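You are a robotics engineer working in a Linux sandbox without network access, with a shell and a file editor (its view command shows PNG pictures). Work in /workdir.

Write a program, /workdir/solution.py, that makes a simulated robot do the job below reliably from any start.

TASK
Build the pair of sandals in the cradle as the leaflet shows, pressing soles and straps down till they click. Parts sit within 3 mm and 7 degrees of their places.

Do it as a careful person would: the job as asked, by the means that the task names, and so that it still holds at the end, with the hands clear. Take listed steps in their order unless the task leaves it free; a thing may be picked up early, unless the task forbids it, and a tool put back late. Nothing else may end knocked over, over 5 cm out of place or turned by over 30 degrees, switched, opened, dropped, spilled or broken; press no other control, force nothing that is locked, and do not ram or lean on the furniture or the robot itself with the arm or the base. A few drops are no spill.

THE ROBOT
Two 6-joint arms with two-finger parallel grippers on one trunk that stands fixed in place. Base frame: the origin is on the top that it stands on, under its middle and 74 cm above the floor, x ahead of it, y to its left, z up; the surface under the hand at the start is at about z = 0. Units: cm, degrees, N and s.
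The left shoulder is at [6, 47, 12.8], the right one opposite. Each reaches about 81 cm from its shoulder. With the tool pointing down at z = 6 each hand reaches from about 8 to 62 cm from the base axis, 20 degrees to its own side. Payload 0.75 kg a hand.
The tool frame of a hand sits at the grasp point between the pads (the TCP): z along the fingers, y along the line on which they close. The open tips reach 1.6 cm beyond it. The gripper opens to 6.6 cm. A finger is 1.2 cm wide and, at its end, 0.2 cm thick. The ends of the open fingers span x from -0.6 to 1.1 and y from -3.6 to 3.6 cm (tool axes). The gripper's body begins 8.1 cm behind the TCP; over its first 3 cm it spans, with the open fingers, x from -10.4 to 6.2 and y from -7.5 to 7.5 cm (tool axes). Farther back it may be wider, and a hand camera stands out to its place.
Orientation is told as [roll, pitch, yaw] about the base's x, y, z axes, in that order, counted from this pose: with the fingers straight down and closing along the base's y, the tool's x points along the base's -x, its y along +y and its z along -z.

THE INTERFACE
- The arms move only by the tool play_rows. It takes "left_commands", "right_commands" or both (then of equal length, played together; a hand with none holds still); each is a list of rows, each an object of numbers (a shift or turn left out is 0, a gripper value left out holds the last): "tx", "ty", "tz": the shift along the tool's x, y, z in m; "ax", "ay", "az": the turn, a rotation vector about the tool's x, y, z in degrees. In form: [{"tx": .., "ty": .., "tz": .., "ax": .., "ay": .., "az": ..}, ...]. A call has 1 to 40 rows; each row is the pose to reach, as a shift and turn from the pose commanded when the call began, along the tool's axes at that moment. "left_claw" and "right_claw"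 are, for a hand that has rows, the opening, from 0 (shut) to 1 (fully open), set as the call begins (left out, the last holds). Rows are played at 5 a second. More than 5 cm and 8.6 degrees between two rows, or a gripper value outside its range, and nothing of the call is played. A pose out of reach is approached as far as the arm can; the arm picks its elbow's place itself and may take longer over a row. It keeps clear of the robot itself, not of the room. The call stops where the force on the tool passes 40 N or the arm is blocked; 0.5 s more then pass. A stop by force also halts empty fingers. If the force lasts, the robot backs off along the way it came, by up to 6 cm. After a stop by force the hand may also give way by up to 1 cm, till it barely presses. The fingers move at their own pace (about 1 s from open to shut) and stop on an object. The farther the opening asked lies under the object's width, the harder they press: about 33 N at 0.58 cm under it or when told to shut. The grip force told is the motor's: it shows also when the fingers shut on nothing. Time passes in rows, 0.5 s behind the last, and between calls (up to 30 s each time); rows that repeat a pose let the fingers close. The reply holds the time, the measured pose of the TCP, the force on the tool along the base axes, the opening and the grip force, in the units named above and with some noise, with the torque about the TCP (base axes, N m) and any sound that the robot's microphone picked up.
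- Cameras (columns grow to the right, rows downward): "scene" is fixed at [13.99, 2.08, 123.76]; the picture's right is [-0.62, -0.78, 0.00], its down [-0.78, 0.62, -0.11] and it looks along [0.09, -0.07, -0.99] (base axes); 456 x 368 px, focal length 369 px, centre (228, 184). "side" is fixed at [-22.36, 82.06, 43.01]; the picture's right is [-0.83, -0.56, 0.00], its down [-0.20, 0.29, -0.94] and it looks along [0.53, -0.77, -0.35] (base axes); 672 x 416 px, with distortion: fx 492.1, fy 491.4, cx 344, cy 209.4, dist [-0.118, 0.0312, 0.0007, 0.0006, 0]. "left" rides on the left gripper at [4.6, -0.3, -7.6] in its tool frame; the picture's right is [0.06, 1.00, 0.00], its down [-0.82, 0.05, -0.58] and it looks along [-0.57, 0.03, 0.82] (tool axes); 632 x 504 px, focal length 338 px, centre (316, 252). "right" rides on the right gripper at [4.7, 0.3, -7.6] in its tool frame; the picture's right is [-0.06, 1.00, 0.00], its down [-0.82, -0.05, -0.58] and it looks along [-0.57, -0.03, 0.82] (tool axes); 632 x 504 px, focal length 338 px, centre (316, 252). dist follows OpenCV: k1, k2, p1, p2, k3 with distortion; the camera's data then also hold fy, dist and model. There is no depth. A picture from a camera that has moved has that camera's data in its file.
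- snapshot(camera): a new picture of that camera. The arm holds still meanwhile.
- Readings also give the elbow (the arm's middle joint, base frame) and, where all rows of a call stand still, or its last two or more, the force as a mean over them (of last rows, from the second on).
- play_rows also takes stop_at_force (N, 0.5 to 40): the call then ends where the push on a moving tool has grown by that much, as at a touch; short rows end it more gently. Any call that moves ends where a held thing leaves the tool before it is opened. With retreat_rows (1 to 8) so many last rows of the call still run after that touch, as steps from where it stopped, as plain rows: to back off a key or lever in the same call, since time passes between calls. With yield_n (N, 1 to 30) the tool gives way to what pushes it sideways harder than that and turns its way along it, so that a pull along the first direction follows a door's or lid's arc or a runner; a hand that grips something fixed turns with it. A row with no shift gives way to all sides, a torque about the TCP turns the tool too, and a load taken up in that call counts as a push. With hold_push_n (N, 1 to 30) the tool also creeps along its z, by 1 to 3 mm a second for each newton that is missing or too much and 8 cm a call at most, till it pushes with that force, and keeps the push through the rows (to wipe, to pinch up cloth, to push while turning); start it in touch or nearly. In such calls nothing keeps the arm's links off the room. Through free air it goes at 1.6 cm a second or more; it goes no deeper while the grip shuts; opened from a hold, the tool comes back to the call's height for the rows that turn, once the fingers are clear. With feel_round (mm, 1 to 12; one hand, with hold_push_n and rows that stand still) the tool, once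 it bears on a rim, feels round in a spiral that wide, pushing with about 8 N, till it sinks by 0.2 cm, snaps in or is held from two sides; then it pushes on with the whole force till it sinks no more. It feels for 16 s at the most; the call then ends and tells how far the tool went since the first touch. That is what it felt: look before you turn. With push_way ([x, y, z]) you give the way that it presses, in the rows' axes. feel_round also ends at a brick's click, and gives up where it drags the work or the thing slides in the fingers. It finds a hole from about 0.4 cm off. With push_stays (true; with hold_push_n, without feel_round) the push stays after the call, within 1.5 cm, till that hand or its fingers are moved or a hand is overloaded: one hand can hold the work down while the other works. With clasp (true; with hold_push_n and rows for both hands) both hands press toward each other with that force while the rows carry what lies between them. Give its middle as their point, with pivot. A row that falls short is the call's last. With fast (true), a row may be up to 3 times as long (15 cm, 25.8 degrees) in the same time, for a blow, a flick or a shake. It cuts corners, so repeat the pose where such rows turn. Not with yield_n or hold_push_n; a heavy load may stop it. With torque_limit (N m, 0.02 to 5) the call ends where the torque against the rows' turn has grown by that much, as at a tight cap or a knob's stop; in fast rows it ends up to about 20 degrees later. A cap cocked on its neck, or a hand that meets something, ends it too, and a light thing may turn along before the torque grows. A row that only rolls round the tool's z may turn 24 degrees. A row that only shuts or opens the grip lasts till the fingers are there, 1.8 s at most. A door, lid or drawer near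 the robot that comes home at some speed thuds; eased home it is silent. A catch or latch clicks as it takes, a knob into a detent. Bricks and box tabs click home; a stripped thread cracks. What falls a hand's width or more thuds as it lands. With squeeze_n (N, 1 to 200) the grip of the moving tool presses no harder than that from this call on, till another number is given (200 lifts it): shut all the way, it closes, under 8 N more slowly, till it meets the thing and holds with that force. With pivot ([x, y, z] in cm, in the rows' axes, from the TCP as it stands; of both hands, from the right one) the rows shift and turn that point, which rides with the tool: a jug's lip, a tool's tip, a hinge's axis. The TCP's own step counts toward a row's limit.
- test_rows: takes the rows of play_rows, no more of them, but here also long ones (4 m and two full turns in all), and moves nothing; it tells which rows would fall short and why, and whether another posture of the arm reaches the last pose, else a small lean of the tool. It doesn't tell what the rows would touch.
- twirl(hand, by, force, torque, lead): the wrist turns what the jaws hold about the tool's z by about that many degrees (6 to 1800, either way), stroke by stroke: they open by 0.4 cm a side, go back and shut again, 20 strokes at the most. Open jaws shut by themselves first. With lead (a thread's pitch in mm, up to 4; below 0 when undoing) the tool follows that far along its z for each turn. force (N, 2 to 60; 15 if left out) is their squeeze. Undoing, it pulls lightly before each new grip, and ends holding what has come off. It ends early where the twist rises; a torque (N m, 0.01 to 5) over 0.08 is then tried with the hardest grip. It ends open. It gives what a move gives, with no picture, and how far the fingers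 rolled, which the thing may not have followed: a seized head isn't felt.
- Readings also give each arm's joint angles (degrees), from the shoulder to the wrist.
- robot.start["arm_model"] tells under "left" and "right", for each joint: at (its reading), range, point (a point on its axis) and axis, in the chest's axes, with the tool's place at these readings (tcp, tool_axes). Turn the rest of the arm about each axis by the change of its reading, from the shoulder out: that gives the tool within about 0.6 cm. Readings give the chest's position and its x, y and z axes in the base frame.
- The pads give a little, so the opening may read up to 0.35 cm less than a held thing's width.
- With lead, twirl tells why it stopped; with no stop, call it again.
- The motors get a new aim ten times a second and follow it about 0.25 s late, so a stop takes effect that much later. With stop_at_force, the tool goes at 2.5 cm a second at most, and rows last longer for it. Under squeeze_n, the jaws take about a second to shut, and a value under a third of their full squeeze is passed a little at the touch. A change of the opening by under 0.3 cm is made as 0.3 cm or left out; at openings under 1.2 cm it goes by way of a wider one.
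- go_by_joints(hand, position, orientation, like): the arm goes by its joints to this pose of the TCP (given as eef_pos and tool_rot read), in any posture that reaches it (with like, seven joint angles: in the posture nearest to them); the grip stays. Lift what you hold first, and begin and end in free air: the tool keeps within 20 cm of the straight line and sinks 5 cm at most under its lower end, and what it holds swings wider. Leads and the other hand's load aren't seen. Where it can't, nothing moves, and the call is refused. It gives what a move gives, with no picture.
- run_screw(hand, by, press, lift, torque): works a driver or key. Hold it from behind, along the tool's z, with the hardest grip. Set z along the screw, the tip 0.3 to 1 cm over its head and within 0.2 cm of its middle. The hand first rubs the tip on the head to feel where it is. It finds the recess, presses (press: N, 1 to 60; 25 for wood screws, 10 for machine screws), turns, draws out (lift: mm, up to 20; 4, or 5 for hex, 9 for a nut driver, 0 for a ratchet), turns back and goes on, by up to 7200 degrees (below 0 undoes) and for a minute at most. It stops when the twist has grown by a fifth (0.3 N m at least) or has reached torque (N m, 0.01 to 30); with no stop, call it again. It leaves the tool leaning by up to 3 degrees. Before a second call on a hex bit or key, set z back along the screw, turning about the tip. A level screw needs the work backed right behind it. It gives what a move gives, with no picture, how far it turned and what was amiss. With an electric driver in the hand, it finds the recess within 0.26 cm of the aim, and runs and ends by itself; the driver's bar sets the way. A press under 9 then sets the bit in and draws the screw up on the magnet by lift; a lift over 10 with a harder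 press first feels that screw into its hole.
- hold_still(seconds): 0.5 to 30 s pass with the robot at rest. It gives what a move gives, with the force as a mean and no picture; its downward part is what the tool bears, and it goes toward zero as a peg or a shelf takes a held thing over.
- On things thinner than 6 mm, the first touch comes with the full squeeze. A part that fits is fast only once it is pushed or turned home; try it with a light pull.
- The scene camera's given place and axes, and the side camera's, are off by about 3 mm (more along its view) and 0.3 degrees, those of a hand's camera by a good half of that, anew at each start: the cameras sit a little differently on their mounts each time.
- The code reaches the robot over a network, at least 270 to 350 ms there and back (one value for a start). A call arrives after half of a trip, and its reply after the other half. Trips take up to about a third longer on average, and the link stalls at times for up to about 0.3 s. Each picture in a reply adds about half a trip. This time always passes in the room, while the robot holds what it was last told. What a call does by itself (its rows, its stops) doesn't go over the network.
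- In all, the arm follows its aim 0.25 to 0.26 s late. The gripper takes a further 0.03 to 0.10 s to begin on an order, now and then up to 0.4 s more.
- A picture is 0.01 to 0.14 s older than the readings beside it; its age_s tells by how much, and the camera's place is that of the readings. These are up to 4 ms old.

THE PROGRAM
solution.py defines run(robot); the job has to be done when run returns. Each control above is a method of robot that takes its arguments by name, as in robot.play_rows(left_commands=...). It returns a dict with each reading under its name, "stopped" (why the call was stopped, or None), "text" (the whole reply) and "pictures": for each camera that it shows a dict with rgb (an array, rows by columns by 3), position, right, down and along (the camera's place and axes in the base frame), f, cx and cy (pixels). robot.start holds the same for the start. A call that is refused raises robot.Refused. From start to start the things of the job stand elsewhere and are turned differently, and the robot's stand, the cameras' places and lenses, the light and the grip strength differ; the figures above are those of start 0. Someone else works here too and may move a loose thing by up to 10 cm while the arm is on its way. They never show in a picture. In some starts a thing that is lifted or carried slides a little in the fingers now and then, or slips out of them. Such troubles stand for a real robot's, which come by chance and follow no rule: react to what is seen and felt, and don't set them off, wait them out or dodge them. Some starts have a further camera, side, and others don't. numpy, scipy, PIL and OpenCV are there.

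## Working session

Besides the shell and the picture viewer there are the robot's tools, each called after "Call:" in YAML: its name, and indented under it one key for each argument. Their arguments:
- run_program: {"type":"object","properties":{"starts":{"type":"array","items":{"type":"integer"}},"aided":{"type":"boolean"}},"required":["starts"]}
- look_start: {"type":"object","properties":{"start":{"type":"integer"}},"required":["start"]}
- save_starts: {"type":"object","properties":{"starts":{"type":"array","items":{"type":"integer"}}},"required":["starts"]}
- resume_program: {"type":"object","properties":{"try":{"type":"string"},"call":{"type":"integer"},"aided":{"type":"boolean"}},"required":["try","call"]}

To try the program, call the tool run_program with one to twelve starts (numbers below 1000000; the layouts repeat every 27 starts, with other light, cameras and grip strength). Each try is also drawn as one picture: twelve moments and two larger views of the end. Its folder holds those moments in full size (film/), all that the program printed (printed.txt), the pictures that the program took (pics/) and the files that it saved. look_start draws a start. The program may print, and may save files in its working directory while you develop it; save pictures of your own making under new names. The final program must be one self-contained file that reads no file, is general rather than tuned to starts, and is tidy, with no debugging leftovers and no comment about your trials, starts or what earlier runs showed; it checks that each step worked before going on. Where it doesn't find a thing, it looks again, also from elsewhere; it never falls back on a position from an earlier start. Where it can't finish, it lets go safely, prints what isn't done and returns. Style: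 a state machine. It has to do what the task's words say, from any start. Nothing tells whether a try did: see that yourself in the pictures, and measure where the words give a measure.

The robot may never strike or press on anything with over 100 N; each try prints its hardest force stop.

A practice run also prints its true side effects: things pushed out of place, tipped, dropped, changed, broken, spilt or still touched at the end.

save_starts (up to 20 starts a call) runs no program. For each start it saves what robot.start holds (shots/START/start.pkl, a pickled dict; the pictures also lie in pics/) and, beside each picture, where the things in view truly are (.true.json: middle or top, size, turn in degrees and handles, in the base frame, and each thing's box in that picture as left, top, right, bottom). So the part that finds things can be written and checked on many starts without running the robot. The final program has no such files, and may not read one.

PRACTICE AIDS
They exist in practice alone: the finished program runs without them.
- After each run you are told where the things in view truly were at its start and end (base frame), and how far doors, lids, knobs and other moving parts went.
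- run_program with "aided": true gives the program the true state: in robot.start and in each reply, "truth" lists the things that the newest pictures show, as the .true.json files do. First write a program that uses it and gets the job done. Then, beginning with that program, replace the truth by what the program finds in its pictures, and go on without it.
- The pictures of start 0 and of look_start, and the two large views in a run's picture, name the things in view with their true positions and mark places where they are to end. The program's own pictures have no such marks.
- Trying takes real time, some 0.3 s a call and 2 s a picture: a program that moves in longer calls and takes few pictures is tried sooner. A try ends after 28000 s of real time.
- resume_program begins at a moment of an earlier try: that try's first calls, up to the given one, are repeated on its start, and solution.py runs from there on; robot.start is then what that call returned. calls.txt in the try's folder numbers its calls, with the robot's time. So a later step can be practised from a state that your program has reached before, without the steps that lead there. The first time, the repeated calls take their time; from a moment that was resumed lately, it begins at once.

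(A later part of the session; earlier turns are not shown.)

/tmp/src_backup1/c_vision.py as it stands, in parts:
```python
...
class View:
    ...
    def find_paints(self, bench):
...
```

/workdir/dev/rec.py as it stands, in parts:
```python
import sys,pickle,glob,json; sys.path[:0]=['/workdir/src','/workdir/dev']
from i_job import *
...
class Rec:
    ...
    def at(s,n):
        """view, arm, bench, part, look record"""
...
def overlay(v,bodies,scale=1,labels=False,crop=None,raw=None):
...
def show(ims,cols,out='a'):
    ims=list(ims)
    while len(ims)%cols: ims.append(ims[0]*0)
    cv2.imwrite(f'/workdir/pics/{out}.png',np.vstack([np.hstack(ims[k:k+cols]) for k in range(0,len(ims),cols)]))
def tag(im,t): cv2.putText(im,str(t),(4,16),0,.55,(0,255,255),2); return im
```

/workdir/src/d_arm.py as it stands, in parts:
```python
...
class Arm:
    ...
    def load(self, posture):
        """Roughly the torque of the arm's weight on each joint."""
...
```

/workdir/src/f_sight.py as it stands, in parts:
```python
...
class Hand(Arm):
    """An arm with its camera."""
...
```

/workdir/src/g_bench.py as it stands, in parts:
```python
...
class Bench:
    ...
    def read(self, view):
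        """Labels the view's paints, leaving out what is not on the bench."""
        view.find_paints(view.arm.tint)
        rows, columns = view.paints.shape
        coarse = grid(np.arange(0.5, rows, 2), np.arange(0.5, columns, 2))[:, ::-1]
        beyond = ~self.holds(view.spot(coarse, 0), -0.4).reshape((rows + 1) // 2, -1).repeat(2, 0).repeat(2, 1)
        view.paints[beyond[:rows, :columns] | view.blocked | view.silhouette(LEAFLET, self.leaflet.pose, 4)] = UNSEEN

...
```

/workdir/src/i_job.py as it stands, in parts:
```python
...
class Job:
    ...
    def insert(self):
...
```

View /workdir/pics/a.png

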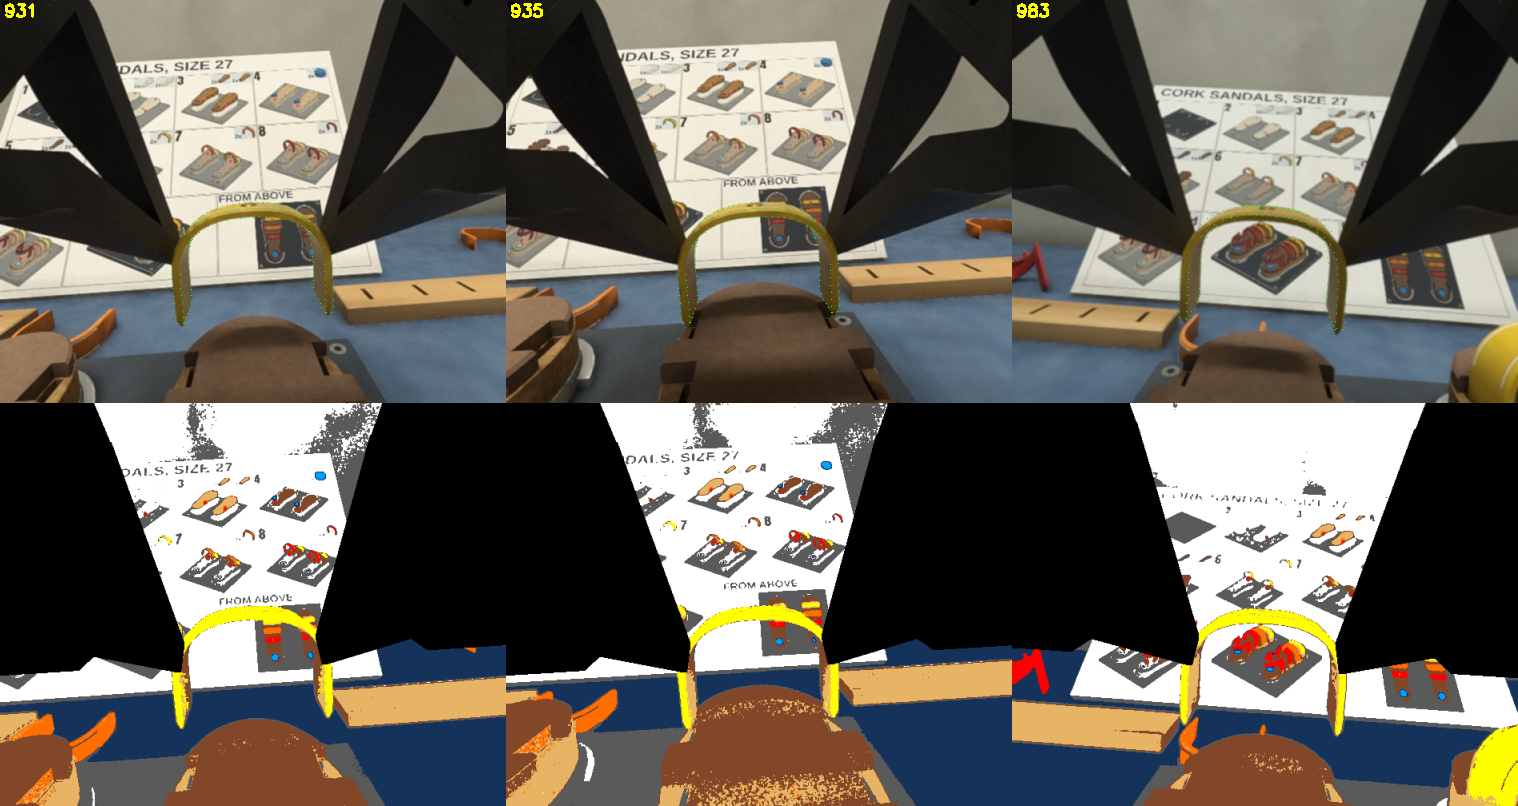

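```bash
cd /workdir; grep -n -E "cushion|confirm|held|TROUBLE" runs/019_start1/log.txt | grep -v stock | awk -F: '$1>85 && $1<330' | cut -c1-150 | head -50
```

```text
88:    confirm 207 True moved [0.01 -0.00 0.01] 0.4 [362 362] truth d=[-0.45 -0.06 0.08] yaw 0.0 tilt 0
91:    held 211 [0.13 0.01 -0.08 -0.61 -0.07 -0.80] [170 168] sq -0.000 op 5.01 truth d=[-0.32 -0.03 0.10] yaw 1.0 tilt 0
93:    held 213 [-0.00 -0.00 -0.00 -0.08 0.00 0.00] [170 169] sq -0.000 op 5.01 truth d=[-0.33 -0.07 -0.02] yaw 1.0 tilt 0
96:    held 217 [0.00 -0.00 -0.00 -0.04 -0.01 0.02] [171 170] sq -0.000 op 5.01 truth d=[-0.21 -0.03 -0.03] yaw 0.0 tilt 0
112:MOVE heel cushion -1 at [46 -52 1] c2.0 right w2.3+1.8 b-0 q [-6 19 104 -1 56 -84] > [64 21 95 -1 62 -20] 
113:    confirm 238 False moved [0.00 0.00 0.00] 0.0 [24 16] truth d=[-0.49 -0.18 0.31] yaw -86.0 tilt 0
117:MOVE heel cushion -1 at [46 -52 1] c2.0 right w2.3+1.8 b0 q [-6 19 105 -1 55 -113] > [64 21 95 -1 62 -44] 
118:    confirm 246 True moved [-0.11 0.08 -0.02] 0.2 [24 18] truth d=[-0.48 -0.15 0.01] yaw -86.0 tilt 0
121:    confirm 250 True moved [-0.02 0.00 -0.01] 0.7 [56 44] truth d=[-0.49 -0.15 -0.00] yaw -86.0 tilt 0
124:    held 254 [-0.03 0.00 -0.35 -0.03 3.27 0.00] [17 15] sq 0.000 op 2.16 truth d=[-0.48 -0.06 0.20] yaw -86.0 tilt 0
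126:    held 256 [0.01 -0.01 0.15 0.31 -3.27 -0.01] [18 18] sq 0.000 op 2.16 truth d=[-0.22 0.06 -0.14] yaw -85.0 tilt 3
129:    held 260 [0.03 -0.00 -0.06 0.07 -0.51 -0.00] [20 11] sq 0.000 op 2.16 truth d=[-0.28 -0.04 -0.10] yaw -85.0 tilt 0
136:DONE heel cushion -1 @ 265
138:MOVE heel cushion 1 at [50 35 1] c3.3 left w2.3+1.8 b-0 q [-16 28 89 4 63 -8] > [-67 32 78 3 70 -52] 
139:    confirm 269 False moved [0.00 0.00 0.00] 0.0 [24 14] truth d=[-0.36 -0.22 0.24] yaw -11.0 tilt 0
143:MOVE heel cushion 1 at [50 35 1] c18.9 left w1.6+0.8 b90 q [-9 31 88 -15 67 115] > [-49 24 99 6 63 23] ASIDE [34 18 1]
144:    confirm 276 False moved [0.00 0.00 0.00] 0.0 [30 10] truth d=[-0.41 -0.17 0.35] yaw -11.0 tilt 0
148:MOVE heel cushion 1 at [50 35 1] c18.9 left w1.6+0.8 b90 q [-24 29 92 24 61 -100] > [-49 24 99 6 63 23] ASIDE [34 18 1]
149:    confirm 283 False moved [0.00 0.00 0.00] 0.0 [32 11] truth d=[-0.29 -0.23 0.21] yaw -11.0 tilt 0
153:MOVE heel cushion 1 at [50 35 1] c18.9 left w1.6+0.8 b90 q [-3 35 86 -26 72 -58] > [-49 24 99 6 63 23] ASIDE [34 18 1]
154:    confirm 291 False moved [0.00 0.00 0.00] 0.0 [30 12] truth d=[-0.27 -0.20 0.19] yaw -11.0 tilt 0
158:MOVE heel cushion 1 at [50 35 1] c18.9 left w1.6+0.8 b90 q [-20 28 92 11 60 95] > [-49 24 99 6 63 23] ASIDE [34 18 1]
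159:    confirm 298 False moved [0.00 0.00 0.00] 0.0 [30 11] truth d=[-0.28 -0.25 0.15] yaw -11.0 tilt 0
163:MOVE heel cushion 1 at [50 35 1] c18.9 left w1.6+0.8 b90 q [-20 28 91 11 61 91] > [-49 24 99 6 63 23] ASIDE [34 18 1]
164:    confirm 305 False moved [0.00 0.00 0.00] 0.0 [30 11] truth d=[-0.38 -0.15 0.33] yaw -11.0 tilt 0
168:MOVE heel cushion 1 at [50 35 1] c18.9 left w1.6+0.8 b90 q [-0 41 79 -33 84 130] > [-49 24 99 6 63 23] ASIDE [34 18 1]
169:    confirm 313 False moved [0.00 0.00 0.00] 0.0 [30  8] truth d=[-0.38 -0.17 0.35] yaw -11.0 tilt 0
173:MOVE heel cushion 1 at [50 35 1] c18.9 left w1.6+0.8 b90 q [-20 28 92 11 60 95] > [-49 24 99 6 63 23] ASIDE [34 18 1]
174:    confirm 321 False moved [0.00 0.00 0.00] 0.0 [30 11] truth d=[-0.32 -0.20 0.24] yaw -11.0 tilt 0
178:MOVE heel cushion 1 at [50 35 1] c18.9 left w1.6+0.8 b90 q [-20 28 91 11 61 89] > [-49 24 99 6 63 23] ASIDE [34 18 1]
179:    confirm 328 False moved [0.00 0.00 0.00] 0.0 [30 12] truth d=[-0.31 -0.20 0.24] yaw -11.0 tilt 0
183:MOVE heel cushion 1 at [50 35 1] c18.9 left w1.6+0.8 b90 q [-20 28 91 11 61 91] > [-49 24 99 6 63 23] ASIDE [34 18 1]
184:    confirm 335 False moved [0.00 0.00 0.00] 0.0 [30 11] truth d=[-0.33 -0.22 0.17] yaw -11.0 tilt 0
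188:MOVE heel cushion 1 at [50 35 1] c18.9 left w1.6+0.8 b90 q [-9 31 88 -15 67 114] > [-49 24 99 6 63 23] ASIDE [34 18 1]
189:    confirm 343 False moved [0.00 0.00 0.00] 0.0 [30 10] truth d=[-0.39 -0.19 0.34] yaw -11.0 tilt 0
193:MOVE heel cushion 1 at [50 35 1] c18.9 left w1.6+0.8 b90 q [-20 28 91 11 61 91] > [-49 24 99 6 63 23] ASIDE [34 18 1]
194:    confirm 350 False moved [0.00 0.00 0.00] 0.0 [30 11] truth d=[-0.36 -0.19 0.28] yaw -11.0 tilt 0
198:MOVE heel cushion 1 at [50 35 1] c18.9 left w1.6+0.8 b90 q [-20 28 91 11 61 91] > [-49 24 99 6 63 23] ASIDE [34 18 1]
199:    confirm 357 False moved [0.00 0.00 0.00] 0.0 [30 10] truth d=[-0.39 -0.17 0.33] yaw -11.0 tilt 0
203:MOVE heel cushion 1 at [50 35 1] c18.9 left w1.6+0.8 b90 q [-20 28 92 11 60 95] > [-49 24 99 6 63 23] ASIDE [34 18 1]
204:    confirm 365 False moved [0.00 0.00 0.00] 0.0 [30 10] truth d=[-0.30 -0.21 0.16] yaw -11.0 tilt 0
208:MOVE heel cushion 1 at [50 35 1] c18.9 left w1.6+0.8 b90 q [-4 36 82 -25 75 -54] > [-49 24 99 6 63 23] ASIDE [34 18 1]
209:    confirm 372 False moved [0.00 0.00 0.00] 0.0 [30 11] truth d=[-0.33 -0.23 0.24] yaw -11.0 tilt 0
213:MOVE heel cushion 1 at [50 35 1] c18.9 left w1.6+0.8 b90 q [-20 28 92 11 60 95] > [-49 24 99 6 63 23] ASIDE [34 18 1]
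214:    confirm 379 False moved [0.00 0.00 0.00] 0.0 [30  9] truth d=[-0.36 -0.15 0.31] yaw -11.0 tilt 0
218:MOVE heel cushion 1 at [50 35 1] c3.3 left w2.3+1.8 b-0 q [-16 29 89 3 62 -17] > [-68 32 78 4 70 55] 
219:    confirm 386 False moved [0.00 0.00 0.00] 0.0 [24 17] truth d=[-0.19 -0.29 -0.04] yaw -11.0 tilt 0
223:MOVE heel cushion 1 at [50 35 1] c18.9 left w1.6+0.8 b90 q [-9 31 87 -15 68 116] > [-49 24 99 6 63 23] ASIDE [34 18 1]
224:    confirm 393 False moved [0.00 0.00 0.00] 0.0 [30  8] truth d=[-0.39 -0.17 0.34] yaw -11.0 tilt 0
228:MOVE heel cushion 1 at [50 35 1] c18.9 left w1.6+0.8 b90 q [-9 31 88 -15 66 113] > [-49 24 99 6 63 23] ASIDE [34 18 1]
```

```bash
cd /workdir; cat > /tmp/v.py <<'E'
import sys; sys.path.insert(0,'/workdir/dev')
from rec import *
R=Rec('019'); ims=[]; lab=[]
for n in (238,250,254,256,260,265,269,273):
    if n not in R.looks: n=min(R.looks,key=lambda m:abs(m-n))
    v,a,B,part,L=R.at(n); v.find_paints(a.tint)
    tool=v.camera@inv(a.lens); p=tool@L['hold'] if L['hold'] is not None else part.pose
    ims+=[tag(overlay(v,[(part.shape,p)],2.5,crop=(put(p,part.shape.middle),150)),n)]
show(ims,4)
E
python3 /tmp/v.py; python3 - <<'E'
import json,glob
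for s in range(27):
    f=f'/workdir/shots/{s}/pics/000_scene.true.json'
    t=json.load(open(f)); t=t if isinstance(t,list) else t.get('things',t)
    print(s,[(x['tilt'],round(x['centre'][2],1)) for x in t if 'cushion' in x['name']],end='; ')
E
```

```text
0 [(0, 0.8), (0, 0.8)]; 1 [(0, 0.8)]; 2 [(0, 0.8), (0, 0.8)]; 3 [(0, 0.8), (0, 0.8)]; 4 [(0, 0.8), (0, 0.8)]; 5 [(0, 0.8), (0, 0.8)]; 6 [(0, 0.8), (0, 0.8)]; 7 [(0, 0.8), (0, 0.8)]; 8 [(0, 0.8), (0, 0.8)]; 9 [(0, 0.8), (0, 0.8)]; 10 [(0, 0.8)]; 11 [(0, 0.8), (0, 0.8)]; 12 [(0, 0.8), (0, 0.8)]; 13 [(0, 0.8), (0, 0.8)]; 14 [(0, 0.8), (0, 0.8)]; 15 [(0, 0.8), (0, 0.8)]; 16 [(0, 0.8), (0, 0.8)]; 17 [(0, 0.8), (0, 0.8)]; 18 [(0, 0.8), (0, 0.8)]; 19 [(0, 0.8), (0, 0.8)]; 20 [(0, 0.8), (0, 0.8)]; 21 [(0, 0.8), (0, 0.8)]; 22 [(0, 0.8), (0, 0.8)]; 23 [(0, 0.8), (0, 0.8)]; 24 [(0, 0.8), (0, 0.8)]; 25 [(0, 0.8), (0, 0.8)]; 26 [(0, 0.8), (0, 0.8)]; 
```

View /workdir/pics/a.png

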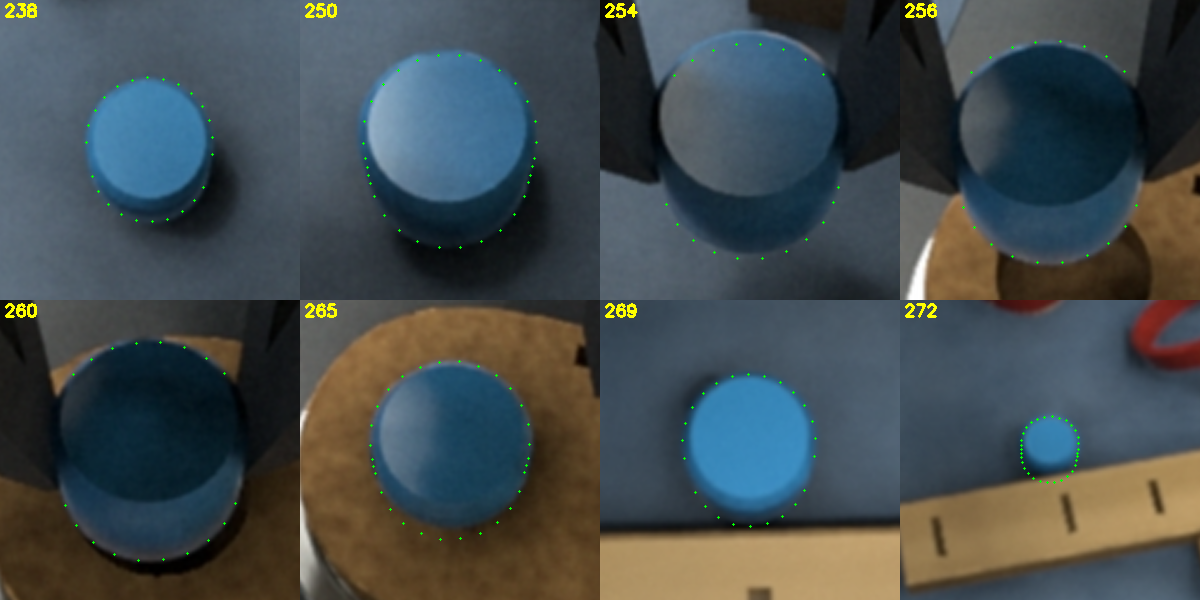

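```bash
cd /workdir; cat > /tmp/v.py <<'E'
import sys,re; sys.path.insert(0,'/workdir/dev')
from rec import *
R=Rec('019')
class Lk: readings=None
L=open(R.dir+'/log.txt').read().split('\n'); st=None
for l in L:
    m=re.match(r'  (\w+) @',l)
    if m: st=m.group(1)
    m=re.match(r'    sink (\d+) ([\d.]+) went (\[.*?\])',l)
    if m and st=='take':
        n=int(m.group(1)); e=R.rec[n]; hand='left' if 'left_commands' in e['k'] else 'right'; a=Hand(Lk,hand)
        p=n-1
        while R.rec[p]['c']=='snapshot': p-=1
        Lk.readings=R.rec[p-1]['r']; qq=a.posture
        Lk.readings=R.rec[p]['r']; q0=a.posture; Lk.readings=R.rec[p+1]['r']; qs=a.posture; Lk.readings=e['r']; q1=a.posture; c0=e['before'][hand]; c1=R.rec[n+1]['before'][hand]
        print(n,m.group(3),'last',(q0-qq).round(1),'cmd',(c1-c0).round(1),'creep',qs-q0,'err',(q1-q0-c1+c0))
E
python3 /tmp/v.py
```

```text
Traceback (most recent call last):
  File "/tmp/v.py", line 15, in <module>
    Lk.readings=R.rec[p]['r']; q0=a.posture; Lk.readings=R.rec[p+1]['r']; qs=a.posture; Lk.readings=e['r']; q1=a.posture; c0=e['before'][hand]; c1=R.rec[n+1]['before'][hand]
                                                                             ^^^^^^^^^
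  File "/workdir/src/d_arm.py", line 98, in posture
    q = np.delete(self.reading("joint angles"), 2) * [-self.side, 1, 1, -self.side, 1, -self.side]
                  ~~~~~~~~~~~~^^^^^^^^^^^^^^^^
  File "/workdir/src/d_arm.py", line 43, in reading
    return self.link.readings[f"{self.hand}_{name}"]
           ~~~~~~~~~~~~~~~~~~^^^^^^^^^^^^^^^^^^^^^^^
KeyError: 'right_joint angles'
```

```bash
cd /workdir; sed -i "s/Lk.readings=R.rec\[p+1\]\['r'\]; qs=a.posture;/qs=R.looks[p+1]['posture'];/" /tmp/v.py; python3 /tmp/v.py
```

```text
100 [0.09 0.03 -1.76] last [-0.   0.5  0.1 -0.4 -0.5 -0.2] cmd [ 0.   2.2  1.2  0.  -3.4 -0. ] creep [ 0.03  0.07 -0.04  0.    0.09 -0.  ] err [-0.04  0.06 -0.14 -0.11  0.02  0.  ]
134 [0.04 0.02 -1.75] last [ 0.1  0.4  0.6  1.  -1.1  0.3] cmd [-0.   1.9  1.1  0.  -2.9 -0. ] creep [-0.07 -0.01  0.06  0.02 -0.09 -0.09] err [ 0.01  0.07  0.05  0.12 -0.15 -0.05]
167 [-0.01 0.11 -1.76] last [-0.   0.3  0.7  0.9 -1.1 -0.3] cmd [ 0.   1.9  1.1  0.  -3.1 -0.1] creep [-0.03  0.04  0.05 -0.02 -0.12 -0.04] err [ 0.04 -0.28  0.41  0.09 -0.35  0.03]
208 [0.02 -0.01 -1.64] last [-0.1  0.7  0.3  0.1 -1.3 -0.1] cmd [-0.   2.3  1.1  0.3 -3.4 -0.6] creep [ 0.04 -0.41  0.49 -0.12 -0.27  0.1 ] err [-0.02 -0.1   0.03 -0.02 -0.06  0.41]
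251 [0.08 0.03 -1.77] last [ 0.   0.2  0.4  0.4 -0.7 -0.9] cmd [ 0.   1.8  1.2  0.  -2.9 -0. ] creep [ 0.03 -0.2   0.56 -0.15 -0.38  0.06] err [ 0.03  0.07 -0.11  0.06 -0.04 -0.02]
532 [-0.05 0.07 -1.78] last [ 0.4  0.4  0.1  0.1 -0.5  0.2] cmd [-0.   1.5  1.2 -0.  -2.7  0. ] creep [-0.07 -0.05  0.14  0.04 -0.13 -0.1 ] err [ 0.03 -0.07  0.17  0.09 -0.07 -0.04]
719 [0.05 0.08 -1.81] last [ 0.6  0.3  0.7 -0.  -1.4 -0.3] cmd [ 0.   2.   1.2  0.  -3.2 -0. ] creep [ 0.17 -0.21  0.4   0.02 -0.25  0.15] err [ 0.05  0.02  0.1   0.19 -0.11 -0.47]
778 [0.10 -0.02 -1.65] last [-0.   0.8  0.8  0.3 -1.7 -0.1] cmd [ 0.   3.   1.4  0.  -4.5 -0. ] creep [-0.11 -0.04  0.06  0.03 -0.07 -0.1 ] err [ 0.25  0.16 -0.15 -0.22 -0.04  0.3 ]
835 [0.02 -0.01 -1.66] last [-0.4  0.9  0.4 -0.1 -1.4  0. ] cmd [ 0.   2.9  1.4 -0.5 -4.1  1. ] creep [ 0.33 -0.09  0.23 -0.14 -0.03  0.4 ] err [-0.06  0.02 -0.11  0.02  0.16  0.3 ]
855 [-0.05 0.07 -1.78] last [ 0.   1.   0.3  0.1 -1.2 -0. ] cmd [ 0.   3.3  1.4  0.4 -4.6 -0.8] creep [ 0.11  0.09  0.05 -0.03 -0.06  0.14] err [-0.04 -0.05  0.13  0.31 -0.11  0.1 ]
904 [0.03 0.09 -1.80] last [ 0.2  1.   0.4  0.5 -1.1 -0.1] cmd [ 0.   3.4  1.7  0.  -5.2 -0.1] creep [ 0.27  0.09 -0.03 -0.11  0.02  0.26] err [ 0.32 -0.01  0.06 -0.03 -0.12  0.34]
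925 [0.03 -0.02 -1.68] last [-0.2  1.2  0.2  0.2 -0.6 -0.4] cmd [ 0.   3.3  0.6  1.  -3.1 -2.5] creep [-0.11  0.09 -0.01 -0.05  0.09 -0.15] err [-0.03  0.04 -0.1  -0.07  0.08  0.33]
956 [-0.02 0.01 -1.85] last [-0.4  0.7  0.3  0.  -1.2 -0. ] cmd [-0.   2.8  1.4 -0.1 -4.2  0.1] creep [ 0.07  0.07 -0.03 -0.01 -0.02  0.09] err [-0.02  0.17  0.06  0.08 -0.18 -0.44]
977 [0.12 0.03 -1.78] last [ 0.3  0.8  0.6 -1.2 -0.3  1.7] cmd [ 0.   2.9  0.5 -3.2 -1.5  4.4] creep [ 0.42  0.13  0.16 -0.16  0.11  0.61] err [ 0.07  0.05 -0.04 -0.06 -0.18 -0.14]
```

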